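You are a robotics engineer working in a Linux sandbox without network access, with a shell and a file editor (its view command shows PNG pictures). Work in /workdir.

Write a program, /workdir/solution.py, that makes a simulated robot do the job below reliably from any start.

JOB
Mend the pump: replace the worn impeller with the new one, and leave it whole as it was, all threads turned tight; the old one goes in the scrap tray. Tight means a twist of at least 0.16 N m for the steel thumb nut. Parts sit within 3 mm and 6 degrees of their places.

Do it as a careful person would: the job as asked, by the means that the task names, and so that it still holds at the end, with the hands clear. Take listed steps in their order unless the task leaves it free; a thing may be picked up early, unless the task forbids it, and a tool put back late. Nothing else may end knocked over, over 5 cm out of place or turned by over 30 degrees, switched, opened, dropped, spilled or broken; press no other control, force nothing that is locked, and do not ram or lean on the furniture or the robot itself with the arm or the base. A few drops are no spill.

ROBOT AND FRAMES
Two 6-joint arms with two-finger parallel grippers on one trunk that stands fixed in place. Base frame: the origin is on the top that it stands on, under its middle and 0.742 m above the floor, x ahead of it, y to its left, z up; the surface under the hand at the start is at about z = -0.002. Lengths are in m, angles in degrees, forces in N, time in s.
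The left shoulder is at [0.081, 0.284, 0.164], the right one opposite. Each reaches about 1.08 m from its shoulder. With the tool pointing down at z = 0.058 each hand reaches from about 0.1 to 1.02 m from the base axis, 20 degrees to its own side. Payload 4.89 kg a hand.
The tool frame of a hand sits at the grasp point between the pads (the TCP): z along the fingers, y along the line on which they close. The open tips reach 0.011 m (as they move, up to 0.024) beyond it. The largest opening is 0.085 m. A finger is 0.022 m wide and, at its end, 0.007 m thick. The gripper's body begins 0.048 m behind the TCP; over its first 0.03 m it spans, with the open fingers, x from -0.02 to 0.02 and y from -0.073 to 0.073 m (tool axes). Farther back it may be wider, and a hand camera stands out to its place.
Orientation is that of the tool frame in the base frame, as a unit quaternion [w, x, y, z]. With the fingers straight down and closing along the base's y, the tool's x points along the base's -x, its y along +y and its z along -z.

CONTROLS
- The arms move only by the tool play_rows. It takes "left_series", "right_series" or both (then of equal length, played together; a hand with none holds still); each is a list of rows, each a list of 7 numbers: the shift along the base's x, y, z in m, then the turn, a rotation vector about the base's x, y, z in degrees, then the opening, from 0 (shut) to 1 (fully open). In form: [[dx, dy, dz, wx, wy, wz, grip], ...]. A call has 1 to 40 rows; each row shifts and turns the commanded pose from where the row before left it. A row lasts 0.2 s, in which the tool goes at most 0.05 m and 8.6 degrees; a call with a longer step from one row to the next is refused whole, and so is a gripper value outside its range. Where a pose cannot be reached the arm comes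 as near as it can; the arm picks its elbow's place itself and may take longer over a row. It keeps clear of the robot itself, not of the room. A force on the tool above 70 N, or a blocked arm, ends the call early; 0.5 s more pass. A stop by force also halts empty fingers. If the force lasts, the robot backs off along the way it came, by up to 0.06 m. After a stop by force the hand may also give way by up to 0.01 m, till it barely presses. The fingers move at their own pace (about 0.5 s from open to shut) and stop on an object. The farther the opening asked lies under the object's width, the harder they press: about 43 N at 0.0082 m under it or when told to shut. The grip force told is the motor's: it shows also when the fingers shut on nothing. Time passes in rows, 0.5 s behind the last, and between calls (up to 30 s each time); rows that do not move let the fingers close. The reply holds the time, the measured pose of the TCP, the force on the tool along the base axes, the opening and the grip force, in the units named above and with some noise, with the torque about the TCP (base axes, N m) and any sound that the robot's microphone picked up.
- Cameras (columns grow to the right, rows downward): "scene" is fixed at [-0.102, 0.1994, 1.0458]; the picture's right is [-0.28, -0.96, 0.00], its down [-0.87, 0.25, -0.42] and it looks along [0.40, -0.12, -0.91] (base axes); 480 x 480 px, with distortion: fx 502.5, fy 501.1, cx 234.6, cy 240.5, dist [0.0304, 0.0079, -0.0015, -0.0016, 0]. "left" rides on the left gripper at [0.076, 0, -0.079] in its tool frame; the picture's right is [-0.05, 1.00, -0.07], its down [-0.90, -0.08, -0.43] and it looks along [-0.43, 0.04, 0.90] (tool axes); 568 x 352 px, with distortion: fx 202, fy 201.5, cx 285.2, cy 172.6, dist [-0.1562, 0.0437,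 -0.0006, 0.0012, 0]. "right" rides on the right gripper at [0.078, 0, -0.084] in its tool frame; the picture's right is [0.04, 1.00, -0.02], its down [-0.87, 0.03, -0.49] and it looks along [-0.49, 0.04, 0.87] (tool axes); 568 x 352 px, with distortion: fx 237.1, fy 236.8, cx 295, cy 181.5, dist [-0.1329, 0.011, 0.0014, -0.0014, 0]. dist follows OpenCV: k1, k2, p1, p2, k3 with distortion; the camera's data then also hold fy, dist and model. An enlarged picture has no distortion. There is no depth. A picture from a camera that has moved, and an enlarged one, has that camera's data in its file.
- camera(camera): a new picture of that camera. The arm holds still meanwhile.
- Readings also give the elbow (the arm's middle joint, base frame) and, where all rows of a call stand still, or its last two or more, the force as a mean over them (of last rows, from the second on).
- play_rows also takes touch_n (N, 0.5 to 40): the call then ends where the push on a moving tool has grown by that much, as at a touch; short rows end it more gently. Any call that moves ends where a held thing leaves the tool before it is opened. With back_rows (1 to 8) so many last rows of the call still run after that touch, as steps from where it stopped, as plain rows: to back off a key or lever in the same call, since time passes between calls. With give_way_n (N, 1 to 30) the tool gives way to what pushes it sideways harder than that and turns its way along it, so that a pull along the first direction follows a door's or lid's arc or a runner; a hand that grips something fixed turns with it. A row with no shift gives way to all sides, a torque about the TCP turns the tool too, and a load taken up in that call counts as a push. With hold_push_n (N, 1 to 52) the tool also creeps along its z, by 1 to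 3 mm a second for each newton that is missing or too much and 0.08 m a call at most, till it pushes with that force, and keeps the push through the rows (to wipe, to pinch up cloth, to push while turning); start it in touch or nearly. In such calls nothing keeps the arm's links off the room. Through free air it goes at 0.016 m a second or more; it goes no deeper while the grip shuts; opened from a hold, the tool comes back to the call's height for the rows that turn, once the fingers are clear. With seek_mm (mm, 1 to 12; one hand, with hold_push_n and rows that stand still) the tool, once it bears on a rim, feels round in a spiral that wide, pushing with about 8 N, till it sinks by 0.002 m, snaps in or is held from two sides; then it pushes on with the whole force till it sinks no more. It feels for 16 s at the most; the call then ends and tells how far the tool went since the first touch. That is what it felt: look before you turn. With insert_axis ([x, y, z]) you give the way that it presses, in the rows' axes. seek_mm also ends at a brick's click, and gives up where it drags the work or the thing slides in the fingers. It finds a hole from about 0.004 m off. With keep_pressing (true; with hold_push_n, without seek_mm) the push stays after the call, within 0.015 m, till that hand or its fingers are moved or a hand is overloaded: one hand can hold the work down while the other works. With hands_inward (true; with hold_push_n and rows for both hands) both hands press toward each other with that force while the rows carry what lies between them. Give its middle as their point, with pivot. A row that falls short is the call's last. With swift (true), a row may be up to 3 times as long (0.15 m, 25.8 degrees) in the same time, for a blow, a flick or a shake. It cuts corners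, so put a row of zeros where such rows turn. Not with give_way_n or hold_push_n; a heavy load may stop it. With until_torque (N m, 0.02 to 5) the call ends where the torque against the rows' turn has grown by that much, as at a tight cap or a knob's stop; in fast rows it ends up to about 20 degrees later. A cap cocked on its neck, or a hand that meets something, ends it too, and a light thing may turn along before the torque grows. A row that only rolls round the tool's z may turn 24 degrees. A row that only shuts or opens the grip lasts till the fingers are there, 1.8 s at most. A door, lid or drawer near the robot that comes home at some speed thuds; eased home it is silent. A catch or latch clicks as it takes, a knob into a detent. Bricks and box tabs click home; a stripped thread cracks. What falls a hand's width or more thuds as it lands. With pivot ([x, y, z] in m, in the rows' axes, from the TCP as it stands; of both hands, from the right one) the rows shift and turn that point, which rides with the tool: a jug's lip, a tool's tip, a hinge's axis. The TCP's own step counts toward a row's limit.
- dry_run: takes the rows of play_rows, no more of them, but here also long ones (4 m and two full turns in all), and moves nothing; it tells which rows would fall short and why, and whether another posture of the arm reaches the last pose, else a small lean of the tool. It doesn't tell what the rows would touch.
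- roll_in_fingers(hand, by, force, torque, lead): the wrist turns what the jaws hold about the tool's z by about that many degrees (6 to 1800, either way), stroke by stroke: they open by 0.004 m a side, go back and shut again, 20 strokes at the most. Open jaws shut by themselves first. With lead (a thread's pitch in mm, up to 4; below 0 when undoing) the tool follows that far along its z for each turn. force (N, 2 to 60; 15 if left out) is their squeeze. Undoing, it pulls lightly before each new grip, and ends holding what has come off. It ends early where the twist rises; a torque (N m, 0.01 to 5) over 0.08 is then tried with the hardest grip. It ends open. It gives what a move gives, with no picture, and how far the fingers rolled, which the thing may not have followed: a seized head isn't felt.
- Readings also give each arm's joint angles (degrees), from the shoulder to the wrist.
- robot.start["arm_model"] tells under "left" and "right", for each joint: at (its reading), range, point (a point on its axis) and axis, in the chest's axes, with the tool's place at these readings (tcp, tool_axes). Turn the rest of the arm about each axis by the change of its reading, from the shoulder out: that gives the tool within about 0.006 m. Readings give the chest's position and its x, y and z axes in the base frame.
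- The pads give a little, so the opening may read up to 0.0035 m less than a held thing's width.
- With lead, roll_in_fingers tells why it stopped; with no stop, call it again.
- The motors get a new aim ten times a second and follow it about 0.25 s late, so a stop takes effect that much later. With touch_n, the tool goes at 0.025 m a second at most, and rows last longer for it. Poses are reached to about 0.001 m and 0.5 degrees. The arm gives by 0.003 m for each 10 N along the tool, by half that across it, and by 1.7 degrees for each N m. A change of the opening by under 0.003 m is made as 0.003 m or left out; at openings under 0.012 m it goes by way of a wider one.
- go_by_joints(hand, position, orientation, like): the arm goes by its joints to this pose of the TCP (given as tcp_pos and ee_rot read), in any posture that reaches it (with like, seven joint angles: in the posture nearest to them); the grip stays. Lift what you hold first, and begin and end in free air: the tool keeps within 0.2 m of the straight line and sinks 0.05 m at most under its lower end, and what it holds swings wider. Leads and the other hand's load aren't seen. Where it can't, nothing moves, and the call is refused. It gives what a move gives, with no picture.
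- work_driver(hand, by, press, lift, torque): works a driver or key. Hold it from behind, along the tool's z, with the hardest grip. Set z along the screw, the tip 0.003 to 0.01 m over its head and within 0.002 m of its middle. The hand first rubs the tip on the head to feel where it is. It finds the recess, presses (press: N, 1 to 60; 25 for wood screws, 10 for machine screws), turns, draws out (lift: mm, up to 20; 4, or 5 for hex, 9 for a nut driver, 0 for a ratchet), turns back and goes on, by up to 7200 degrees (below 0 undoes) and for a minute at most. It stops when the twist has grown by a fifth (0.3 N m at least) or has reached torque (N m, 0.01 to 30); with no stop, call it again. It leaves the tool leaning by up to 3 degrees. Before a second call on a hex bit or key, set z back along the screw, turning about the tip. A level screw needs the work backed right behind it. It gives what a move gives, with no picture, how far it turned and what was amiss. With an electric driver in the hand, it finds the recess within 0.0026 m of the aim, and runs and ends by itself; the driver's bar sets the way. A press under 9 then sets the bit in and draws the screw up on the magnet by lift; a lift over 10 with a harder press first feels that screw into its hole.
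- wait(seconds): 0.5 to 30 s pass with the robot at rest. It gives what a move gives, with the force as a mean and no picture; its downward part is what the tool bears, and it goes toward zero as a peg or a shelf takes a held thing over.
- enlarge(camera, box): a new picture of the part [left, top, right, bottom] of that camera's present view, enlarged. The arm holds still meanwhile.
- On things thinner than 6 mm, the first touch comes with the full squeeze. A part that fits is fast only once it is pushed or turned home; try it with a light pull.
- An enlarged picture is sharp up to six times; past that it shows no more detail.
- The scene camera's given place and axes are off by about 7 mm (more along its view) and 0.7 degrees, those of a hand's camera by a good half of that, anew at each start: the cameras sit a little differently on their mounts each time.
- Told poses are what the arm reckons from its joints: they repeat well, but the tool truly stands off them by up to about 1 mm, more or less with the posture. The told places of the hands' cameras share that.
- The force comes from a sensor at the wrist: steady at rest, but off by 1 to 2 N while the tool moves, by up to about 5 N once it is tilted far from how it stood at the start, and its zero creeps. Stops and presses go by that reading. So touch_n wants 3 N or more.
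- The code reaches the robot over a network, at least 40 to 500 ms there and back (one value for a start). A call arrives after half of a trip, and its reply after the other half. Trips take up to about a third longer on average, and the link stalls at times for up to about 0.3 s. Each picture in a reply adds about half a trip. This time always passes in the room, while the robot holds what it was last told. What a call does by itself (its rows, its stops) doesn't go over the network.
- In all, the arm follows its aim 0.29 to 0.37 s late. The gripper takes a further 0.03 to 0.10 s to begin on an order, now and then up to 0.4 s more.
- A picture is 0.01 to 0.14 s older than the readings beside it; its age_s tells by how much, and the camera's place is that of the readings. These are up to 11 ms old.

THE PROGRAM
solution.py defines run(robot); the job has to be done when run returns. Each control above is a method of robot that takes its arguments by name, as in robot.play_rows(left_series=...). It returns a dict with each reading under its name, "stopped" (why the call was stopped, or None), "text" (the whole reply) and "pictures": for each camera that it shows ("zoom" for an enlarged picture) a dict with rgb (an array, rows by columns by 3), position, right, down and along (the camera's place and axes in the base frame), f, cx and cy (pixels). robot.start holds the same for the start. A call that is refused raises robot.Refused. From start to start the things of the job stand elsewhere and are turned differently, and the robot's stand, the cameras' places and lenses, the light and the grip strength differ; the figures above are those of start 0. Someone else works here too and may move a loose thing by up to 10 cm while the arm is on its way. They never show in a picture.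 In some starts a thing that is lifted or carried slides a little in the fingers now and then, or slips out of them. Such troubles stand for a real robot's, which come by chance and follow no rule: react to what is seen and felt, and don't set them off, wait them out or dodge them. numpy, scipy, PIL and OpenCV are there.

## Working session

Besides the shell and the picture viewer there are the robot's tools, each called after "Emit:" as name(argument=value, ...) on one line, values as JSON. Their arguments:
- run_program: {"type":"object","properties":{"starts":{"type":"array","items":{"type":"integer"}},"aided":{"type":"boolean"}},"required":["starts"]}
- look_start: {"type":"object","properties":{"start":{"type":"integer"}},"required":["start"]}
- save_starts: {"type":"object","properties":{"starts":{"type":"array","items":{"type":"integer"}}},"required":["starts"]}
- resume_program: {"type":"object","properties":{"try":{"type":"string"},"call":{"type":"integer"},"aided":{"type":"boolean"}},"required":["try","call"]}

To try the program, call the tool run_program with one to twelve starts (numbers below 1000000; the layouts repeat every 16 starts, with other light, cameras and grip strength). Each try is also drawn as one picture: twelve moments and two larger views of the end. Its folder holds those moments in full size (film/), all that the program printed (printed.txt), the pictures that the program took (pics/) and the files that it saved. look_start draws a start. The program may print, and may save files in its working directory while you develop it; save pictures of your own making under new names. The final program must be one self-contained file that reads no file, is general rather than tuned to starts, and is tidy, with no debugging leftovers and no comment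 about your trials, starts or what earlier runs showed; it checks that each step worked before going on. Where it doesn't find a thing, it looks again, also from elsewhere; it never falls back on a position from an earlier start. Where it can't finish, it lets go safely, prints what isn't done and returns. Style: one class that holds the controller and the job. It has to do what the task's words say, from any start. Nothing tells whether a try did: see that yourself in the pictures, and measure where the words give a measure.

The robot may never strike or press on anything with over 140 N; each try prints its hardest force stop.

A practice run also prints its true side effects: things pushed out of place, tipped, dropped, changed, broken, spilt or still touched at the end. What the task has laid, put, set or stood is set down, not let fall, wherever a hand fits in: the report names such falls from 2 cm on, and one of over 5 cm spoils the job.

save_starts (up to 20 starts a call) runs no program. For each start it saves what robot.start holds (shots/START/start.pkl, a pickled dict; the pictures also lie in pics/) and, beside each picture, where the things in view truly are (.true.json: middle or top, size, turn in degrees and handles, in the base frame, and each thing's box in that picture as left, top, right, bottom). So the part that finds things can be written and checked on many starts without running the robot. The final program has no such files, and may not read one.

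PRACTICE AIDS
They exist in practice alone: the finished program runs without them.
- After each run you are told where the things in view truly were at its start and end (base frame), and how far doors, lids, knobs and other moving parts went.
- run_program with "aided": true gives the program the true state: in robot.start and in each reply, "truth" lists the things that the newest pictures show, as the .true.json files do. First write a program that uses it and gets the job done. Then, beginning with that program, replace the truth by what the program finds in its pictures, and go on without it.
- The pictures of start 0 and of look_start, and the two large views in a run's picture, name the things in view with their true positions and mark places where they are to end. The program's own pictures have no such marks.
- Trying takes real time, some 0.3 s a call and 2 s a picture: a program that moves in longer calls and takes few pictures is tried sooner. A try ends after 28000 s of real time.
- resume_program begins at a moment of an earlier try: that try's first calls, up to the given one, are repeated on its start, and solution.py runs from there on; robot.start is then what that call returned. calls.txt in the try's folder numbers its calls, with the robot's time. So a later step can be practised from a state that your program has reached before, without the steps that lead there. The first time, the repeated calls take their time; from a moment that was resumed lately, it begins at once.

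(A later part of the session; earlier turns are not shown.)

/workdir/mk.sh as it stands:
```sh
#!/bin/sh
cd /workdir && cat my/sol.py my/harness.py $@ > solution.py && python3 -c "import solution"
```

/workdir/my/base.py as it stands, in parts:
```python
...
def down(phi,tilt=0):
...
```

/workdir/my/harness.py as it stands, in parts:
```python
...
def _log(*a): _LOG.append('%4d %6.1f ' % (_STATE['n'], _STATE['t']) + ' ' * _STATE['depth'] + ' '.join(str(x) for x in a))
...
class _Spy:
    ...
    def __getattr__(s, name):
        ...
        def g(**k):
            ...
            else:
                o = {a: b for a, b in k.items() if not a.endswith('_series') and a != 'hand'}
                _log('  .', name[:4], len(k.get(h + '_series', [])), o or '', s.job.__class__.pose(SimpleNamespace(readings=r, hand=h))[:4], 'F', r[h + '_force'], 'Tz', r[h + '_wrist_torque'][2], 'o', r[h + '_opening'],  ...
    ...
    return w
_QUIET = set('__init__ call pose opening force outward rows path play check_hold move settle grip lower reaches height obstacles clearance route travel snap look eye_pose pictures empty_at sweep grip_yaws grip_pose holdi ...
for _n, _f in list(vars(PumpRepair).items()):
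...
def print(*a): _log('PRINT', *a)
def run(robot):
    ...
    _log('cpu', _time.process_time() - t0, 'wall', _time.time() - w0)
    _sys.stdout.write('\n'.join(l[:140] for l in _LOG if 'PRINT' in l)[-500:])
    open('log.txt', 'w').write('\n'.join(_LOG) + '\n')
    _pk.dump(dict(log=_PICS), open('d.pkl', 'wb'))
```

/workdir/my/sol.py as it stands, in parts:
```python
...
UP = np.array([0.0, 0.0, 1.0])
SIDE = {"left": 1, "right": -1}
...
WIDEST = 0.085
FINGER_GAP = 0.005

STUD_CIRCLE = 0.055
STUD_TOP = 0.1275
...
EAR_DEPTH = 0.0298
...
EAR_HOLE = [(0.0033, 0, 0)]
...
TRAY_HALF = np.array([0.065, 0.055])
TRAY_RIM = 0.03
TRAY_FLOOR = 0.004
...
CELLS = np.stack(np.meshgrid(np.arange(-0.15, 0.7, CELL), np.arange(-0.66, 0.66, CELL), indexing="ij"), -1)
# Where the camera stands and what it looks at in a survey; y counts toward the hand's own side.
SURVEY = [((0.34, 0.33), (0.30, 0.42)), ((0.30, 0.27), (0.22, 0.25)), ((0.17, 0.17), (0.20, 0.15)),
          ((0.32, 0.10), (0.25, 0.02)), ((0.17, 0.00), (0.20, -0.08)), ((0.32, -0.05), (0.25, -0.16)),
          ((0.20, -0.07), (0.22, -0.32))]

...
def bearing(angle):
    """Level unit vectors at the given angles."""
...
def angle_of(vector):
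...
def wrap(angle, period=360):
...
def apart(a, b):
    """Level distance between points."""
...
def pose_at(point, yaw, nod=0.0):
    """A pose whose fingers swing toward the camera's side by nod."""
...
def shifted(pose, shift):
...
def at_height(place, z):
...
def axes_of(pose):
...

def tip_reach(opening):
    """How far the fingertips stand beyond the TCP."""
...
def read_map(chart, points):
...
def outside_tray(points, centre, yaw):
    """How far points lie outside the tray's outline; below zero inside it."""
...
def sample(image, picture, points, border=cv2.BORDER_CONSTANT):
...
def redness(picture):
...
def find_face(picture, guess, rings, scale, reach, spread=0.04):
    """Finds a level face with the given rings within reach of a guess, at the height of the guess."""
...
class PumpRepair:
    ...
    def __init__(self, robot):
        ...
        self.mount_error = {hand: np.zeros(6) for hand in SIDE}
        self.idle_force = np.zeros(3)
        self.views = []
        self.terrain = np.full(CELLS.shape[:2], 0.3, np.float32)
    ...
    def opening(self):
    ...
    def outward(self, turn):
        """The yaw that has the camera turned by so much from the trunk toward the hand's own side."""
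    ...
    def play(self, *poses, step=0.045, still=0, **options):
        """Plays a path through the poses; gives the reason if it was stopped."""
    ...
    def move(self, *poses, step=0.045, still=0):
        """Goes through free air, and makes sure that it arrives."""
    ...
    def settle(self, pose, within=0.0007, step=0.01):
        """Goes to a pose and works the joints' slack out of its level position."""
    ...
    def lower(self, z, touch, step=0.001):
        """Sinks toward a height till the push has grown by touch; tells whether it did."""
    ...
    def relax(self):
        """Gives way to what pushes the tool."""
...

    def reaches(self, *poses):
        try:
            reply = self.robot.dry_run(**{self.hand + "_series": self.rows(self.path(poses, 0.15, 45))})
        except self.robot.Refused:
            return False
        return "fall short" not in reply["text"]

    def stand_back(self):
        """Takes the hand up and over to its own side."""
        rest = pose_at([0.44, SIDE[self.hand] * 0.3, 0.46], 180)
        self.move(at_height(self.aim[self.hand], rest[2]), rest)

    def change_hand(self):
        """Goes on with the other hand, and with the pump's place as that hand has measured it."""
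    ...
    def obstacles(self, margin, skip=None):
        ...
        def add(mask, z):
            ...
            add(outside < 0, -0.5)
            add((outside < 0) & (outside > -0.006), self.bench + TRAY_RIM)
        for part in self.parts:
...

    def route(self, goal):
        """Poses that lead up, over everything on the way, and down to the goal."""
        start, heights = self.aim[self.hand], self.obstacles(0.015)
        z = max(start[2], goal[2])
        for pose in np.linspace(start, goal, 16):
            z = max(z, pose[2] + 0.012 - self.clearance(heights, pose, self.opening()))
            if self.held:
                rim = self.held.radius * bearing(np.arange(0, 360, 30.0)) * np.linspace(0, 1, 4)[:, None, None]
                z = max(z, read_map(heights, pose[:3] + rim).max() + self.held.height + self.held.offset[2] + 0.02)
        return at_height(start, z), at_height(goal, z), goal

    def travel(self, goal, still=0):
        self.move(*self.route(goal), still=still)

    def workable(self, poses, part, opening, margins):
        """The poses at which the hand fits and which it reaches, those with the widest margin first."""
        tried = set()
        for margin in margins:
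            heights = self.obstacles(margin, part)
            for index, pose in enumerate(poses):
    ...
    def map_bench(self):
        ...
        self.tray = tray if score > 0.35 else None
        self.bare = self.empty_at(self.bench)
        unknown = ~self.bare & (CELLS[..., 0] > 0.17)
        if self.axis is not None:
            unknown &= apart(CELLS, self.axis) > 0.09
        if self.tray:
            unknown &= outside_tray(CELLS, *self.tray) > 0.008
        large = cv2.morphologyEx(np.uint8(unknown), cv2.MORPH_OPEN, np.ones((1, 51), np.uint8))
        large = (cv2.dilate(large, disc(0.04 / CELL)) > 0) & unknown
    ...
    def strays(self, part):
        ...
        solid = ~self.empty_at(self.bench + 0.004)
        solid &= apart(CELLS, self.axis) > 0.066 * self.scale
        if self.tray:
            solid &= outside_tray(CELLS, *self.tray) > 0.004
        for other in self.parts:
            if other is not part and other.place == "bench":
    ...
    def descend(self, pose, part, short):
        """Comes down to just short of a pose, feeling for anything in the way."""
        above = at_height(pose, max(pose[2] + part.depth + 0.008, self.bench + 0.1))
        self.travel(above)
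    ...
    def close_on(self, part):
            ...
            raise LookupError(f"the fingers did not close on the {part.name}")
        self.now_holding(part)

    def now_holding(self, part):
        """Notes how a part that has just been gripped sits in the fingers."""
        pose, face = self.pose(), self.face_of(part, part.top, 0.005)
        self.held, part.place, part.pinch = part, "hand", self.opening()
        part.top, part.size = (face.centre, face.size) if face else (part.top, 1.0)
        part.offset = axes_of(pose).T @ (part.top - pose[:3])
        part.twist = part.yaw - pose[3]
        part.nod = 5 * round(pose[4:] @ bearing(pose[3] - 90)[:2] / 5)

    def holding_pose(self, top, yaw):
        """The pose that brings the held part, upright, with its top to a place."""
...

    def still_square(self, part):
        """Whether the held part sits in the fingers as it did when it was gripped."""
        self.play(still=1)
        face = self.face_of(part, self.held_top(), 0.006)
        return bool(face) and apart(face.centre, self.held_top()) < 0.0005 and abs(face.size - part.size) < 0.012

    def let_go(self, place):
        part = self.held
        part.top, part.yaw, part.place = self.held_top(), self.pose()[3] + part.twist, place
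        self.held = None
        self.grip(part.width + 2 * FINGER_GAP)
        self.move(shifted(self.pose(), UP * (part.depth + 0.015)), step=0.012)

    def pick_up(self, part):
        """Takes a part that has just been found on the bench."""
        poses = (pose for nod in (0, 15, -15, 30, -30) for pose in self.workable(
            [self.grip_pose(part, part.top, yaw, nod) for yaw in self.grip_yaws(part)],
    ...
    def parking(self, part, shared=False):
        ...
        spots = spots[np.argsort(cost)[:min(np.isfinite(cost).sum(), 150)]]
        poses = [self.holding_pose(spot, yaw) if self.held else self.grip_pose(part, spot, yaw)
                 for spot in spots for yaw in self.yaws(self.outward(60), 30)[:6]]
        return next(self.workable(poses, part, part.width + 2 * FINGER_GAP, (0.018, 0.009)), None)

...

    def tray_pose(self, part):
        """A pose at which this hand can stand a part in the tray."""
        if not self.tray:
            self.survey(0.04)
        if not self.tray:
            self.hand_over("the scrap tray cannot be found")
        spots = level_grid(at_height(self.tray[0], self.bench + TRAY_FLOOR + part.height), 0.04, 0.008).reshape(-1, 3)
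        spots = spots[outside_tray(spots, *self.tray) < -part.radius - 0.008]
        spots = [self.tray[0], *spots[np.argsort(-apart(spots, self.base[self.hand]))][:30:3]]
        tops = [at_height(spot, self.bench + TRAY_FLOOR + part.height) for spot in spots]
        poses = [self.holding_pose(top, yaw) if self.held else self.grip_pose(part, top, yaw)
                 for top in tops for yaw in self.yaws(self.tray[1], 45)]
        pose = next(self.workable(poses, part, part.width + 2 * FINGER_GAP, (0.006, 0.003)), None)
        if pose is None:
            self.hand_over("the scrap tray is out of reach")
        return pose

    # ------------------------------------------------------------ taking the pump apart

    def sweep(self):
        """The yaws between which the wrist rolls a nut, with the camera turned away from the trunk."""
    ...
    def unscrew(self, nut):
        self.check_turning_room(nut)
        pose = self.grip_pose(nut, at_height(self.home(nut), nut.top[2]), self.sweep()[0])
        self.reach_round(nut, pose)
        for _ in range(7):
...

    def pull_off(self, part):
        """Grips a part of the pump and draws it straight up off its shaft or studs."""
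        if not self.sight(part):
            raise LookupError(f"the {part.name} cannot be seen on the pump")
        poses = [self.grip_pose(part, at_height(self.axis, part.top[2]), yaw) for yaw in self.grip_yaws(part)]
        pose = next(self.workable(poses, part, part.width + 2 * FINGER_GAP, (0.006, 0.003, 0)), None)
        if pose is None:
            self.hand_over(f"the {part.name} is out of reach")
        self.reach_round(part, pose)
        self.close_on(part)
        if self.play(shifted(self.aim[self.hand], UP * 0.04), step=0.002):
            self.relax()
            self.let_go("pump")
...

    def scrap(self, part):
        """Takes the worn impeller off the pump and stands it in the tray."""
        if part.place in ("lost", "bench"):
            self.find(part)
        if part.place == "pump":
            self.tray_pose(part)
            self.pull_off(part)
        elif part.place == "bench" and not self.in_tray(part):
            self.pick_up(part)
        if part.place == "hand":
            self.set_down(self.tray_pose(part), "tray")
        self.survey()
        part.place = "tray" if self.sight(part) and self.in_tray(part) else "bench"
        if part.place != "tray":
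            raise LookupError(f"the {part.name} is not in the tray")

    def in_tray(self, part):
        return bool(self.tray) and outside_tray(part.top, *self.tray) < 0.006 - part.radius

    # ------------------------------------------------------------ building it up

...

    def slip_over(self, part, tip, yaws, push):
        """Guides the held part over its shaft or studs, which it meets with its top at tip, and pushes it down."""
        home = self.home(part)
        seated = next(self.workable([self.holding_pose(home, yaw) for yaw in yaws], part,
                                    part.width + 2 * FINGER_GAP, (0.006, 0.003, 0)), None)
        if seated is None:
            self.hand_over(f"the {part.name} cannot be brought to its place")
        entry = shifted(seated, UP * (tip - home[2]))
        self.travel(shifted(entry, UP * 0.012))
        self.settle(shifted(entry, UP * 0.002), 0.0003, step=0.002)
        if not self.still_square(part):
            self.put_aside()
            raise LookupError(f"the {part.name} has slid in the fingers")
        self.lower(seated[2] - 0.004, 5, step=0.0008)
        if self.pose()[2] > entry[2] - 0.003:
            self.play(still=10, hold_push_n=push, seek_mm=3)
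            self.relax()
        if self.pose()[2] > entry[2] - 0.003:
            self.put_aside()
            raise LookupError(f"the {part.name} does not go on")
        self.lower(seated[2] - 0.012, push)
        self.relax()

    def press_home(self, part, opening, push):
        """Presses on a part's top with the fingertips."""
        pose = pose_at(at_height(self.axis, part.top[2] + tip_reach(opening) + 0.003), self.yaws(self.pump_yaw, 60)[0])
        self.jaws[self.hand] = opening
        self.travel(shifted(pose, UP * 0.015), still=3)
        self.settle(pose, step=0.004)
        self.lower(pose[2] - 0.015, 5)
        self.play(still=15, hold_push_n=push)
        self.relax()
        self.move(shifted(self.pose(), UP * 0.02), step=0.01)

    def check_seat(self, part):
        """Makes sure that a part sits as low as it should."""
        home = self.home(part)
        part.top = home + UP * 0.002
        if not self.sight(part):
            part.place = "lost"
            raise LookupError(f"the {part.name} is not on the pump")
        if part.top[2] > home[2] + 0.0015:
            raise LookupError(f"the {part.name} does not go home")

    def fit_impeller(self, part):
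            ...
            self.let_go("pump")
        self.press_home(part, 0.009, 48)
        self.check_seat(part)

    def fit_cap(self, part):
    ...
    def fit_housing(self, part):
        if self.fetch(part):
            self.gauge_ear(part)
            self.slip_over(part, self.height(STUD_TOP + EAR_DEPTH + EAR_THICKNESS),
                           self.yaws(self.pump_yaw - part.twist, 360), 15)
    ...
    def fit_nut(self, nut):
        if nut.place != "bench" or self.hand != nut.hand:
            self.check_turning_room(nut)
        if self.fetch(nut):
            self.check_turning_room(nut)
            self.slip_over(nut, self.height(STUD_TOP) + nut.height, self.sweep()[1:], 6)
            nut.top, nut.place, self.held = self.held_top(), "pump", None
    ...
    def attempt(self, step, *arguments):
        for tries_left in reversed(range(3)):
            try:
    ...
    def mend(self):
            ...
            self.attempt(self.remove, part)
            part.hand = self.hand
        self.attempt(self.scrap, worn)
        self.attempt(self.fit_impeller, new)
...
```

```bash
cd /workdir && cat > my/ed.py <<'E'
import re
class Ed:
    def __init__(s,f='/workdir/my/sol.py'): s.f=f; s.s=open(f).read()
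    def rep(s,a,b):
        assert s.s.count(a)==1,(s.s.count(a),a); s.s=s.s.replace(a,b)
    def span(s,name):
        m=list(re.finditer(r'^( *)def %s\('%name,s.s,re.M)); assert len(m)==1,(name,len(m)); m=m[0]; ind=len(m.group(1))
        e=re.compile(r'\n+(?= {0,%d}[^ \n)])'%ind).search(s.s,m.end())
        return m.start(),(e.start() if e else len(s.s)-1)+1,ind
    def fn(s,name,text):
        a,b,ind=s.span(name)
        s.s=s.s[:a]+text.strip('\n')+'\n'+s.s[b:] if text else s.s[:a]+s.s[b:].lstrip('\n')
    def after(s,name,text):
        a,b,ind=s.span(name); s.s=s.s[:b]+('\n' if ind else '\n\n')+text.strip('\n')+'\n'+s.s[b:]
    def save(s): open(s.f,'w').write(s.s)
if __name__=='__main__':
    import sys; e=Ed()
    for n in sys.argv[1:]: a,b,_=e.span(n); print(e.s[a:b])
E
cd my && python3 - <<'E'
from ed import *
e=Ed()
e.after('tip_reach','''
def elbow_of(pose, base, side):
    """Roughly where the elbow is when the tool of the arm that stands at base has a pose."""
    upper_arm, forearm = 0.425, 0.392
    wrist = pose[:3] - 0.242 * axes_of(pose)[:, 2] - at_height(base, 0.164)
    level = np.sqrt(max(wrist[:2] @ wrist[:2] - 0.133 ** 2, 1e-6))
    pan = angle_of(wrist) + side * angle_of([level, 0.133])
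    span = np.hypot(level - 0.1, wrist[2])
    bend = np.arccos(np.clip((upper_arm ** 2 + span ** 2 - forearm ** 2) / (2 * upper_arm * span), -1, 1))
    lift = np.arctan2(wrist[2], level - 0.1) + bend
    return at_height(base, 0.164) + upper_arm * (np.cos(lift) * bearing(pan) + np.sin(lift) * UP)
''')
e.rep('FINGER_GAP = 0.005\n','FINGER_GAP = 0.005\nELBOW_OVERHANG = 0.08\n')
e.rep('        self.idle_force = np.zeros(3)\n','        self.bench_end = {hand: abs(self.base[hand][1]) + 0.07 for hand in SIDE}\n        self.idle_force = np.zeros(3)\n')
e.fn('reaches','''
    def reaches(self, *poses):
        """Whether the arm can follow the poses, and keep its elbow off a wall behind the bench's end."""
        path, side = self.path(poses, 0.15, 45), SIDE[self.hand]
        path = path[:-1:len(path) // 38 + 1] + path[-1:]
        outmost = [side * elbow_of(pose, self.base[self.hand], side)[1] for pose in path]
        if max(outmost) > max(self.bench_end[self.hand] + ELBOW_OVERHANG, outmost[0] + 0.003):
            return False
        try:
            return "fall short" not in self.robot.dry_run(**{self.hand + "_series": self.rows(path)})["text"]
        except self.robot.Refused:
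            return False
''')
e.fn('route','''
    def route(self, goal):
        """Poses that lead over everything on the way to the goal; a load is carried no higher than it has to be."""
        start, heights = self.aim[self.hand], self.obstacles(0.015)
        path = self.path([at_height(goal, start[2])], 0.02 if self.held else 0.04, 8)
        needs = [pose[2] + 0.012 - self.clearance(heights, pose, max(self.opening(), self.jaws[self.hand]))
                 for pose in path]
        if self.held:
            load = self.held.radius * bearing(np.arange(0, 360, 20.0)) * np.linspace(0, 1, 5)[:, None, None]
            floors = [max(read_map(heights, pose[:3] + load).max() + 0.018, self.bench + 0.04) for pose in path]
            needs = np.maximum(needs, np.array(floors) + self.held.height + self.held.offset[2])
        needs = np.r_[start[2], ndimage.maximum_filter1d(needs, 3), goal[2]]
        levels = np.minimum(np.maximum.accumulate(needs), np.maximum.accumulate(needs[::-1])[::-1])
        return [at_height(pose, z if self.held else needs.max()) for pose, z in zip(path, levels[1:])] + [goal]
''')
e.rep('''        self.bare = self.empty_at(self.bench)
''','''        self.bare = self.empty_at(self.bench)
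        rows = (CELLS[:, 0, 0] > 0.2) & (CELLS[:, 0, 0] < 0.45)
        for hand, side in SIDE.items():
            ends = np.where(self.bare[rows], side * CELLS[rows, :, 1], 0).max(1)
            slope = np.clip(np.polyfit(CELLS[rows, 0, 0], ends, 1)[0], -0.1, 0.1)
            self.bench_end[hand] = max(self.bench_end[hand], np.median(ends - slope * CELLS[rows, 0, 0]))
''')
e.rep('((0.34, 0.33), (0.30, 0.42))','((0.34, 0.33), (0.30, 0.48))')
e.rep('((0.20, -0.07), (0.22, -0.32))]','((0.20, -0.07), (0.22, -0.32)), ((0.30, -0.12), (0.30, -0.46))]')
e.rep('''        for margin in margins:
            heights = self.obstacles(margin, part)''','''        for margin in margins:
            heights = self.obstacles(margin, part)''')
e.after('workable','''
    def first_in_reach(self, poses, part):
        pose = next((pose for pose in poses if self.reaches(*self.route(pose))), None)
        if pose is None:
            self.hand_over(f"the {part.name}'s place is out of reach")
        return pose
''')
e.rep('''        solid &= apart(CELLS, self.axis) > 0.066 * self.scale
''','''        solid &= apart(CELLS, self.axis) > 0.066 * self.scale
        for base in self.base.values():
            solid |= apart(CELLS, base) < 0.14
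''')
e.fn('now_holding','''
    def now_holding(self, part):
        """Notes how a part that has just been gripped sits in the fingers."""
        pose, face = self.pose(), self.face_of(part, part.top, 0.005) if part.kind != "cap" else None
        self.held, part.place, part.pinch = part, "hand", self.opening()
        part.size = face.size if face else None
        part.offset = axes_of(pose).T @ ((face.centre if face else part.top) - pose[:3]) * [1, bool(face), 1]
        part.twist = part.yaw - pose[3]
        part.nod = 5 * round(pose[4:] @ bearing(pose[3] - 90)[:2] / 5)
''')
e.fn('still_square','''
    def still_square(self, part):
        """Allows for the held part's sliding down in the fingers; tells whether it did nothing worse."""
        if not part.size:
            return True
        self.play(still=1)
        pose, top = self.pose(), self.held_top()
        face = self.face_of(part, top, 0.008)
        if not face:
            return False
        eye = face.ray[0]
        farther = apart(top, eye) / apart(face.centre, eye)
        slid = eye + farther * (face.centre - eye)
        part.offset = axes_of(pose).T @ (slid - pose[:3])
        return apart(slid, top) < 0.0007 and abs(face.size * farther - part.size) < 0.012
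''')
e.rep('''        poses = [self.holding_pose(spot, yaw) if self.held else self.grip_pose(part, spot, yaw)
                 for spot in spots for yaw in self.yaws(self.outward(60), 30)[:6]]
''','''        yaws = sorted(self.yaws(self.outward(60), 30)[:8], key=lambda yaw: abs(yaw - self.aim[self.hand][3]))
        poses = [self.holding_pose(spot, yaw) if self.held else self.grip_pose(part, spot, yaw)
                 for spot in spots for yaw in yaws]
''')
e.fn('tray_pose','''
    def tray_pose(self, part):
        """A pose at which this hand can stand a part in the tray, leaning it if it must."""
        if not self.tray:
            self.survey(0.04)
        if not self.tray:
            self.hand_over("the scrap tray cannot be found")
        middle = at_height(self.tray[0], self.bench + TRAY_FLOOR + part.height)
        poses = []
        for lean in (0, 12, -12, 24):
            for share in (0, 0.5, -0.5, 1, -1):
                for yaw in self.yaws(self.tray[1], 90):
                    spare = TRAY_HALF[round((yaw - self.tray[1]) / 90) % 2] - part.radius - 0.009
                    top = middle + share * spare * bearing(yaw) + UP * 0.012 * abs(np.radians(lean))
                    poses.append(self.grip_pose(part, top, yaw, lean + (part.nod if self.held else 0)))
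        pose = next(self.workable(poses, part, part.width + 2 * FINGER_GAP, (0.003, 0)), None)
        if pose is None:
            self.hand_over("the scrap tray is out of reach")
        return pose
''')
e.rep('add((outside < 0) & (outside > -0.006), self.bench + TRAY_RIM)','add((outside < 0) & (outside > -0.005), self.bench + TRAY_RIM)')
e.rep('''        above = at_height(pose, max(pose[2] + part.depth + 0.008, self.bench + 0.1))''','''        above = at_height(pose, max(pose[2] + part.depth + 0.01, self.bench + 0.07))''')
e.fn('pull_off','''
    def pull_off(self, part):
        """Grips a part of the pump, with the fingers between the studs, and draws it straight up."""
        part.top = self.home(part)
        self.reach_round(part, self.first_in_reach(
            [self.grip_pose(part, part.top, yaw) for yaw in self.yaws(self.pump_yaw, 60)], part))
        self.close_on(part)
        if self.play(shifted(self.aim[self.hand], UP * 0.04), step=0.002):
            self.relax()
            self.let_go("pump")
            raise LookupError(f"the {part.name} does not come off")
''')
e.fn('scrap','''
    def scrap(self, part):
        """Takes the worn impeller off the pump and stands it in the tray."""
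        if part.place in ("lost", "bench"):
            self.find(part)
            if part.place == "bench" and self.tray and outside_tray(part.top, *self.tray) < 0.006 - part.radius:
                part.place = "tray"
                return
        if part.place == "pump":
            self.tray_pose(part)
            self.pull_off(part)
        elif part.place == "bench":
            self.pick_up(part)
        self.set_down(self.tray_pose(part), "tray")
        picture = self.look(part.top, 0.06)
        around = part.top - UP * part.height + (part.radius + 0.004) * bearing(self.pose()[3] + np.arange(-60, 60.0))
        if np.median(sample(redness(picture), picture, around[None])) < 0.4:
            part.place = "lost"
            raise LookupError(f"the {part.name} is not in the tray")
''')
e.fn('in_tray','')
e.fn('slip_over','''
    def slip_over(self, part, tip, yaws, push):
        """Guides the held part over its shaft or studs, which it meets with its top at tip, and pushes it down."""
        home = self.home(part)
        yaw = self.first_in_reach([self.holding_pose(home, yaw) for yaw in yaws], part)[3]
        self.travel(self.holding_pose(at_height(home, tip + 0.014), yaw))
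        if not self.still_square(part):
            self.put_aside()
            raise LookupError(f"the {part.name} has slid in the fingers")
        if part.kind == "housing":
            yaw -= self.ear_error(part)
        entry, seated = (self.holding_pose(top, yaw) for top in (at_height(home, tip), home))
        self.settle(shifted(entry, UP * 0.004), 0.0003, step=0.003)
        self.lower(seated[2] - 0.004, 5, step=0.0008)
        if self.pose()[2] > entry[2] - 0.003:
            self.play(still=10, hold_push_n=push, seek_mm=3)
            self.relax()
        if self.pose()[2] > entry[2] - 0.003:
            self.play(shifted(entry, UP * 0.012), step=0.002)
            self.put_aside()
            raise LookupError(f"the {part.name} does not go on")
        self.lower(seated[2] - 0.012, push)
        self.relax()
''')
e.fn('press_home','''
    def press_home(self, part, opening, push):
        """Presses on a part's top with the fingertips, and feels whether it then sits as low as it should."""
        home = self.home(part)
        pose = self.first_in_reach([pose_at(home + UP * (tip_reach(opening) + 0.025), yaw)
                                    for yaw in self.yaws(self.pump_yaw, 60)], part)
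        self.jaws[self.hand] = opening
        self.travel(pose, still=3)
        self.settle(pose)
        self.lower(pose[2] - 0.03, 5, step=0.0015)
        self.play(still=20, hold_push_n=push)
        self.move(pose, step=0.01)
        self.lower(pose[2] - 0.03, 5, step=0.0015)
        part.top = at_height(home, self.pose()[2] - tip_reach(opening))
        self.move(pose, step=0.01)
        if part.top[2] < home[2] - 0.003:
            part.place = "lost"
            raise LookupError(f"the {part.name} is not on the pump")
        if part.top[2] > home[2] + 0.0015:
            raise LookupError(f"the {part.name} does not go home")
''')
e.rep('''        self.press_home(part, 0.009, 48)
        self.check_seat(part)
''','''        self.press_home(part, 0.009, 48)
''')
e.rep('''            self.gauge_ear(part)
''','')
e.fn('gauge_ear','''
    def ear_error(self, part):
        """How much farther the held housing is turned than was thought, by its hole nearest the camera."""
        top, ear = self.held_top(), self.pose()[3] + wrap(part.twist, 120)
        guess = top + self.scale * (STUD_CIRCLE * bearing(ear) - UP * EAR_DEPTH)
        hole = find_face(self.look(guess, 0.012), guess, EAR_HOLE, self.scale, 0.005, 0.15)
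        return wrap(angle_of(hole.centre - top) - ear) if hole.score > 0.4 else 0.0
''')
e.rep('''        if nut.place != "bench" or self.hand != nut.hand:
            self.check_turning_room(nut)
        if self.fetch(nut):
            self.check_turning_room(nut)
''','''        self.check_turning_room(nut)
        if self.fetch(nut):
''')
e.rep('''            part.hand = self.hand
''','')
e.rep('reversed(range(3))','reversed(range(5))')
e.save()
h=Ed('harness.py')
h.rep("                o = {a: b","""                el = r[h + '_elbow']; pp = s.job.__class__.pose(SimpleNamespace(readings=r, hand=h)); de = elbow_of(pp, s.job.base[h], SIDE[h]) - el
                if abs(de[1]) > 0.015 or abs(el[1]) > s.job.bench_end[h] + 0.085: _log('ELBOW', el, de, s.job.bench_end)
                o = {a: b""")
h.rep("attempt'.split()","attempt first_in_reach'.split()")
h.rep("    _sys.stdout.write('\\n'.join(l[:140] for l in _LOG if 'PRINT' in l)[-500:])","    _sys.stdout.write('\\n'.join(' '.join(l.replace('PRINT ', '').replace('retry the', '').split())[:100] for l in _LOG if 'PRINT' in l)[-500:])")
h.save()
E
cd .. && ./mk.sh
```

```text
(no output)
```

Emit:
run_program(starts=[0,1,3,4,6,11], aided=true)

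```text
start 0: the program ran to its end; ended at 832 s after 318 calls; force stops 0; side effects: the hand isn't clear of dp impeller; picture: runs/017_start0/film.png
truly, at the start (base frame, m): new impeller middle [0.278, 0.082, 0.005], turned -20.0 degrees; pump housing middle [0.188, 0.055, 0.1], turned -93.0 degrees; steel thumb nut middle [0.24, 0.053, 0.115], turned 50.0 degrees; steel thumb nut middle [0.163, 0.102, 0.114], turned -93.0 degrees; steel thumb nut middle [0.159, 0.011, 0.115], turned -76.0 degrees; worn impeller middle [0.187, 0.055, 0.077], turned -93.0 degrees; scrap top [0.105, -0.167, 0.002], turned -174.0 degrees; leaflet middle [0.48, 0.113, 0.122], turned -86.0 degrees
truly, at the end (base frame, m): new impeller middle [0.187, 0.055, 0.077], turned -153.0 degrees; pump housing middle [0.226, 0.24, 0.033], turned -90.0 degrees; shaft cap middle [0.187, 0.055, 0.092], turned -95.0 degrees; steel thumb nut middle [0.289, 0.15, 0.005], turned -20.0 degrees; steel thumb nut middle [0.241, -0.06, 0.005], turned -40.0 degrees; steel thumb nut middle [0.301, -0.017, 0.005], turned 6.0 degrees; worn impeller middle [0.106, -0.167, 0.009], turned -55.0 degrees; scrap top [0.105, -0.167, 0.002], turned -174.0 degrees; scrap tray middle [0.105, -0.167, 0.013], turned -174.0 degrees; leaflet middle [0.48, 0.113, 0.122], turned -86.0 degrees
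RuntimeError: the arm was stopped on its way (stopped in row 3 (right hand): the held thing left the tool; the commanded pose is now the measured one)
231 689.5 new impeller cannot be gripped upright

start 1: the program ran to its end; ended at 831 s after 327 calls; force stops 0; side effects: the hand isn't clear of dp impeller; picture: runs/017_start1/film.png
truly, at the start (base frame, m): new impeller middle [0.348, 0.12, 0.004], turned 42.0 degrees; pump housing middle [0.189, 0.136, 0.1], turned -93.0 degrees; shaft cap middle [0.188, 0.136, 0.092], turned -93.0 degrees; steel thumb nut middle [0.242, 0.132, 0.114], turned -93.0 degrees; steel thumb nut middle [0.164, 0.184, 0.114], turned -93.0 degrees; steel thumb nut middle [0.159, 0.091, 0.114], turned -93.0 degrees; worn impeller middle [0.188, 0.136, 0.077], turned -93.0 degrees; scrap top [0.055, -0.148, 0.001], turned -54.0 degrees; leaflet middle [0.525, 0.164, 0.139], turned -96.0 degrees
truly, at the end (base frame, m): new impeller middle [0.188, 0.135, 0.077], turned 27.0 degrees; pump housing middle [0.212, -0.044, 0.033], turned -91.0 degrees; shaft cap middle [0.255, 0.24, 0.003], turned -149.0 degrees; steel thumb nut middle [0.318, 0.061, 0.003], turned 58.0 degrees; steel thumb nut middle [0.262, 0.299, 0.003], turned 165.0 degrees; steel thumb nut middle [0.318, 0.196, 0.003], turned 89.0 degrees; worn impeller middle [0.065, -0.141, 0.008], turned -175.0 degrees; scrap top [0.055, -0.148, 0.001], turned -54.0 degrees; leaflet middle [0.525, 0.164, 0.139], turned -96.0 degrees; scrap tray middle [0.055, -0.148, 0.012], turned -54.0 degrees
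RuntimeError: the arm was stopped on its way (stopped in row 3 (left hand): the held thing left the tool; the commanded pose is now the measured one)
154 160.4 thumb nut's stud is out of reach
170 315.2 thumb nut slipped out of the fingers

start 3: the program ran to its end; ended at 682 s after 170 calls; force stops 0; side effects: dp nut2 is still touched; picture: runs/017_start3/film.png
truly, at the start (base frame, m): new impeller middle [0.022, 0.128, 0.001], turned -16.0 degrees; pump housing middle [0.176, 0.151, 0.099], turned -87.0 degrees; steel thumb nut middle [0.23, 0.154, 0.114], turned 35.0 degrees; steel thumb nut middle [0.145, 0.197, 0.114], turned 16.0 degrees; steel thumb nut middle [0.151, 0.102, 0.114], turned -87.0 degrees; scrap top [0.169, -0.069, -0.003], turned 19.0 degrees; leaflet middle [0.496, 0.168, 0.132], turned -91.0 degrees
truly, at the end (base frame, m): new impeller middle [0.022, 0.128, 0.001], turned -16.0 degrees; pump housing middle [0.176, 0.151, 0.099], turned -87.0 degrees; steel thumb nut middle [0.302, 0.088, 0.0], turned -85.0 degrees; steel thumb nut middle [0.302, 0.213, 0.0], turned 21.0 degrees; steel thumb nut middle [0.268, 0.269, 0.0], turned 8.0 degrees; scrap top [0.169, -0.069, -0.003], turned 19.0 degrees; leaflet middle [0.496, 0.168, 0.132], turned -91.0 degrees; scrap tray middle [0.169, -0.069, 0.008], turned 19.0 degrees
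RuntimeError: there is nothing under the thumb nut to stand it on
131 312.9 thumb nut's stud is out of reach

start 4: the program ran to its end; ended at 995 s after 431 calls; force stops 0; side effects: none; picture: runs/017_start4/film.png
truly, at the start (base frame, m): new impeller middle [0.247, -0.181, 0.004], turned 148.0 degrees; pump housing middle [0.174, -0.08, 0.104], turned -94.0 degrees; steel thumb nut middle [0.229, -0.083, 0.12], turned 144.0 degrees; steel thumb nut middle [0.149, -0.029, 0.12], turned 71.0 degrees; steel thumb nut middle [0.142, -0.126, 0.118], turned -94.0 degrees; scrap top [0.012, -0.21, 0.0], turned -94.0 degrees; leaflet middle [0.433, -0.144, 0.128], turned -93.0 degrees
truly, at the end (base frame, m): new impeller middle [0.27, -0.268, 0.004], turned -180.0 degrees; pump housing middle [0.27, 0.165, 0.033], turned -90.0 degrees; shaft cap middle [0.3, -0.15, 0.003], turned -151.0 degrees; steel thumb nut middle [0.137, 0.074, 0.003], turned -139.0 degrees; steel thumb nut middle [0.192, 0.074, 0.003], turned -149.0 degrees; steel thumb nut middle [0.286, 0.028, 0.003], turned -126.0 degrees; worn impeller middle [0.012, -0.208, 0.008], turned -65.0 degrees; scrap top [0.012, -0.21, 0.0], turned -94.0 degrees; leaflet middle [0.433, -0.144, 0.128], turned -93.0 degrees; scrap tray middle [0.012, -0.21, 0.011], turned -94.0 degrees
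RuntimeError: the new impeller does not go on
279 755.0 new impeller does not go on
313 811.7 new impeller does not go on
356 877.3 new impeller does not go on
399 941.7 new impeller does not go on
431 995.2 new impeller does not go on

start 6: the program ran to its end; ended at 885 s after 253 calls; force stops 0; side effects: none; picture: runs/017_start6/film.png
truly, at the start (base frame, m): new impeller middle [0.129, 0.04, 0.004], turned -167.0 degrees; pump housing middle [0.201, 0.099, 0.097], turned -95.0 degrees; steel thumb nut middle [0.253, 0.094, 0.112], turned 179.0 degrees; steel thumb nut middle [0.179, 0.147, 0.111], turned -95.0 degrees; steel thumb nut middle [0.171, 0.056, 0.112], turned 108.0 degrees; scrap top [0.105, -0.118, 0.0], turned -1.0 degrees; leaflet middle [0.53, 0.129, 0.137], turned -105.0 degrees
truly, at the end (base frame, m): new impeller middle [0.129, 0.04, 0.004], turned -167.0 degrees; pump housing middle [0.255, 0.27, 0.031], turned -90.0 degrees; shaft cap middle [0.3, 0.03, 0.003], turned -31.0 degrees; steel thumb nut middle [0.317, 0.165, 0.003], turned 87.0 degrees; steel thumb nut middle [0.256, -0.017, 0.003], turned -44.0 degrees; steel thumb nut middle [0.195, -0.033, 0.003], turned -73.0 degrees; worn impeller middle [0.106, -0.12, 0.008], turned -60.0 degrees; scrap top [0.105, -0.118, 0.0], turned -1.0 degrees; leaflet middle [0.53, 0.129, 0.137], turned -105.0 degrees
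RuntimeError: the new impeller is out of reach
224 812.3 new impeller is out of reach
231 831.0 new impeller is out of reach
238 847.8 new impeller is out of reach
245 866.9 new impeller is out of reach
253 885.1 new impeller is out of reach

start 11: the program ran to its end; ended at 855 s after 317 calls; force stops 0; side effects: the hand isn't clear of dp impeller; picture: runs/017_start11/film.png
truly, at the start (base frame, m): new impeller middle [0.281, -0.077, 0.003], turned 47.0 degrees; pump housing middle [0.166, 0.029, 0.1], turned -85.0 degrees; steel thumb nut middle [0.22, 0.034, 0.115], turned -85.0 degrees; steel thumb nut middle [0.135, 0.074, 0.115], turned 54.0 degrees; steel thumb nut middle [0.143, -0.02, 0.115], turned -85.0 degrees; worn impeller middle [0.166, 0.029, 0.077], turned -85.0 degrees; scrap top [0.031, -0.231, -0.001], turned -97.0 degrees; leaflet middle [0.486, -0.018, 0.13], turned -96.0 degrees
truly, at the end (base frame, m): new impeller middle [0.166, 0.029, 0.077], turned 35.0 degrees; pump housing middle [0.27, 0.18, 0.032], turned -90.0 degrees; shaft cap middle [0.166, 0.029, 0.092], turned -25.0 degrees; steel thumb nut middle [0.165, -0.107, 0.002], turned -93.0 degrees; steel thumb nut middle [0.303, 0.03, 0.002], turned -8.0 degrees; steel thumb nut middle [0.105, -0.107, 0.002], turned -93.0 degrees; worn impeller middle [0.033, -0.231, 0.007], turned -65.0 degrees; scrap top [0.031, -0.231, -0.001], turned -97.0 degrees; scrap tray middle [0.031, -0.231, 0.01], turned -97.0 degrees; leaflet middle [0.486, -0.018, 0.13], turned -96.0 degrees
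RuntimeError: the arm was stopped on its way (stopped in row 3 (right hand): the held thing left the tool; the commanded pose is now the measured one)
```

```bash
cd /workdir && ./lg 017_start0 300 320 200 | grep -v "^ [0-9]* [0-9.]* [!>]"; echo; ./lg 017_start3 160 170 200| grep -v "^ [0-9]* [0-9.]* [!>]"; echo;  ./lg 017_start4 258 274 260| grep -v "^ [0-9]* [0-9.]* [!>]"; grep -c ELBOW runs/017*/log.txt; grep -h ELBOW runs/017*/log.txt | sed 's/np.float64//g' | cut -c1-150 | awk 'NR%12==0' | head -20
```

```text
 300 799.8 . play 1 [0.1871 0.0554 0.1224 237.4861] F [0.2, 0.0, 0.5] Tz 0.01 o 0.0148 g 42.3 
 301 800.7 . play 1 [0.1869 0.0545 0.1226 237.4861] F [0.0, 0.1, 0.6] Tz 0.01 o 0.0148 g 43.2 
 302 801.7 . play 1 [0.1869 0.0546 0.1225 237.4861] F [-0.4, 0.0, 0.1] Tz 0.02 o 0.0148 g 42.6 
 303 802.7 . play 1 [0.1859 0.056 0.1221 237.4861] F [0.2, -0.1, 0.3] Tz 0.0 o 0.0148 g 42.8 
 304 804.0 . play 3 [0.1859 0.0559 0.1222 237.4861] F [0.0, 0.1, -0.2] Tz 0.01 o 0.0148 g 43.0 
 305 806.8 . play 20 {'touch_n': 5} [0.1863 0.0557 0.1172 237.4861] F [-0.1, 0.4, 1.0] Tz 0.01 o 0.0148 g 42.6 ['stopped in row 10: touch']
 306 809.7 . play 10 {'hold_push_n': 12, 'seek_mm': 3} [0.1868 0.0556 0.1103 236.974 ] F [-0.1, 0.4, 1.7] Tz 0.03 o 0.0148 g 42.3 ['the right tool went since the first touch: [0.0005, -0.0004, -0.0068
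 307 811.1 . play 3 [0.1868 0.0556 0.1103 236.974 ] F [-0.1, 0.1, 0.9] Tz 0.02 o 0.0148 g 42.8 
 308 813.0 . play 12 {'touch_n': 12} [0.1869 0.0556 0.1103 236.974 ] F [0.2, 0.8, 1.4] Tz 0.03 o 0.0148 g 42.9 ['stopped in row 6: touch']
 309 814.4 . play 3 [0.1869 0.0557 0.1103 236.974 ] F [-0.6, 0.6, 1.0] Tz 0.03 o 0.0148 g 42.9 
 309 814.4 < slip_over <shaft cap hand [0.3304 0.0304 0.0093] y-29.8>
 310 815.7 . play 2 [0.1869 0.0556 0.1103 236.974 ] F [-0.2, 0.7, 0.8] Tz 0.02 o 0.0245 g 0.0 
 311 817.1 . play 3 [0.1866 0.0556 0.1368 236.974 ] F [-0.2, 0.2, -0.4] Tz 0.0 o 0.0245 g 0.1 
 313 819.3 . play 6 [0.187 0.0556 0.1461 237.4861] F [-0.1, 0.9, 0.1] Tz 0.01 o 0.0012 g 0.0 
 314 820.3 . play 1 [0.187 0.0556 0.1462 237.4861] F [-0.2, 0.8, 0.0] Tz 0.01 o 0.0012 g 0.1 
 315 821.6 . play 3 [0.187 0.0556 0.1462 237.4861] F [-0.4, 0.9, 0.1] Tz 0.0 o 0.0012 g 0.0 
 316 825.8 . play 20 {'touch_n': 5} [0.1866 0.0553 0.1234 237.4861] F [0.1, 0.3, 0.9] Tz 0.04 o 0.0 g 0.0 ['stopped in row 17: touch']
 317 830.6 . play 20 {'hold_push_n': 52} [0.1875 0.0558 0.1213 237.6417] F [-5.5, -8.8, 51.6] Tz 0.05 o 0.0 g 10.3 ['heard: snap']
 318 831.9 . play 3 [0.1862 0.0543 0.1256 237.4861] F [0.3, 1.0, -0.1] Tz 0.01 o 0.0012 g 0.0 ['stopped in row 3: the held thing left the tool']
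 318 831.9 Traceback (most recent call last):
 318 831.9 cpu 12.353929219 wall 810.6569058895111

 160 578.4 . play 3 [0.1509 0.1019 0.1344 -24.8215] F [0.2, 0.3, 0.9] Tz -0.01 o 0.0352 g 0.0 
 161 647.4 . roll 0 {'by': -1800, 'force': 30, 'torque': 0.8, 'lead': -0.8} [0.1505 0.1017 0.1371 284.5415] F [0.1, 0.5, 0.0] Tz -0.02 o 0.0347 g 0.0 ['fingers rolled: -1030.0', 'strokes: 6']
 162 655.8 . play 38 [0.1504 0.101 0.1368 -25.2937] F [0.0, 1.1, 0.6] Tz -0.02 o 0.0347 g 0.0 
 163 657.2 . play 3 [0.1504 0.1011 0.1368 -25.1819] F [0.0, 0.8, 0.6] Tz -0.02 o 0.0347 g 0.0 
 164 668.1 . roll 0 {'by': -1800, 'force': 30, 'torque': 0.8, 'lead': -0.8} [0.1506 0.1013 0.1425 284.9537] F [-0.4, 1.0, -0.1] Tz -0.02 o 0.0228 g 42.2 ['fingers rolled: -310.0', 'strokes: 2', 'stopp
 165 668.1 TRUE nut (0.302, 0.213, 0.0) 21.0 0 rel [151.4 111.7 -142.5]
 165 668.1 TRUE nut (0.15, 0.102, 0.125) 113.0 0 rel [-0.6 0.7 -17.5]
 165 668.1 < find_face <face s0.73 f0.93 z1.0022 [0.1502 0.1025 0.13 ]>
 166 670.5 . play 7 [0.1505 0.1016 0.1629 284.9537] F [-0.7, 0.9, 0.4] Tz -0.02 o 0.0228 g 42.1 
 166 670.5 < unscrew <nut hand [0.1506 0.1013 0.13 ] y3.4>
 167 670.5 < parking [0.2687 0.27 0.0192 180. 0. 0. ] <nut hand [0.1506 0.1013 0.13 ] y3.4>
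 168 675.1 . play 17 [0.2682 0.2689 0.0637 179.7708] F [-0.2, 0.7, 0.6] Tz -0.01 o 0.0228 g 41.5 
 169 677.5 . play 8 {'touch_n': 5} [0.2682 0.2692 0.0315 179.8854] F [-0.6, 0.9, 1.0] Tz 0.0 o 0.0228 g 41.9 
 170 682.3 . play 20 {'touch_n': 4} [0.2684 0.2692 0.0177 179.8854] F [-0.4, 0.6, 0.6] Tz -0.01 o 0.0228 g 42.1 
 170 682.3 Traceback (most recent call last):
 170 682.3 cpu 8.667771398 wall 664.767462015152

 258 720.9 . play 1 [0.1722 -0.0802 0.1339 236.617 ] F [-0.1, -0.5, 1.3] Tz 0.01 o 0.0447 g 42.7 
 259 720.9 TRUE new impeller (0.172, -0.08, 0.119) 86.0 0 rel [-0.2 0.2 -14.9]
 259 720.9 < find_face <face s0.73 f0.84 z1.0238 [0.1722 -0.08 0.1263]>
 259 720.9 < find_vanes (0.4309, 22.5000)
 259 720.9 < still_square True <new impeller hand [0.2472 -0.1809 0.0109] y29.0>
 260 722.6 . play 4 [0.1725 -0.0797 0.1235 236.617 ] F [-1.3, -0.7, 1.4] Tz 0.0 o 0.0447 g 42.1 
 261 723.5 . play 1 [0.1725 -0.0797 0.1235 236.0506] F [-0.8, -0.4, 1.2] Tz 0.0 o 0.0447 g 42.5 
 262 724.4 . play 1 [0.1734 -0.079 0.1235 236.0506] F [-0.7, -0.4, 1.7] Tz -0.01 o 0.0447 g 42.0 
 263 725.3 . play 1 [0.1734 -0.079 0.1235 236.0506] F [-1.0, -0.3, 1.7] Tz -0.01 o 0.0447 g 42.2 
 264 726.2 . play 1 [0.1733 -0.0805 0.1231 236.0506] F [-1.0, -0.4, 1.4] Tz -0.01 o 0.0447 g 42.6 
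 265 727.1 . play 1 [0.1733 -0.0789 0.1231 236.0506] F [-0.2, -0.3, 0.8] Tz -0.01 o 0.0447 g 41.6 
 266 728.0 . play 1 [0.1727 -0.0798 0.123 236.617 ] F [-0.5, -0.5, 0.7] Tz -0.01 o 0.0447 g 42.8 
 267 728.9 . play 1 [0.1733 -0.0791 0.1231 236.0506] F [-0.7, -0.2, 0.5] Tz 0.01 o 0.0447 g 42.1 
 268 729.9 . play 1 [0.1732 -0.0792 0.1231 236.0506] F [-0.9, -0.4, 0.3] Tz 0.01 o 0.0447 g 42.0 
 269 731.1 . play 3 [0.1732 -0.0792 0.1231 236.0506] F [-0.8, -0.4, 0.8] Tz 0.01 o 0.0447 g 42.0 
 270 733.6 . play 40 {'touch_n': 5} [0.1728 -0.0796 0.1188 236.0506] F [-0.7, -0.9, 1.7] Tz 0.01 o 0.0447 g 41.9 ['stopped in row 9: touch']
 271 739.3 . play 10 {'hold_push_n': 22, 'seek_mm': 3} [0.1739 -0.0797 0.1178 236.2056] F [-0.4, -0.7, 2.0] Tz 0.02 o 0.0447 g 42.6 ['the right tool went since the first touch: [0.0009, -0.0001, -0.0011]', 'stopped in row 10: it sank and bears again, or is hel
 272 740.6 . play 3 [0.1738 -0.0797 0.1178 236.2056] F [-0.8, -0.7, 1.1] Tz 0.0 o 0.0447 g 42.3 
 273 742.7 . play 7 [0.1731 -0.0796 0.1311 236.0506] F [-0.8, -0.5, 0.6] Tz -0.02 o 0.0447 g 42.8 
 274 742.7 < parking [0.27 -0.2701 0.0184 210. 0. 0. ] <new impeller hand [0.2472 -0.1809 0.0109] y29.0>
runs/017_start0/log.txt:5
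runs/017_start1/log.txt:0
runs/017_start11/log.txt:3
runs/017_start3/log.txt:0
runs/017_start4/log.txt:5
runs/017_start6/log.txt:0
 236  693.0    ELBOW [0.0039, -0.5479, 0.565] [0.0189 0.0283 0.0105] {'left': (0.5720392091012145), 'right': (0.6600000000000004)}
```

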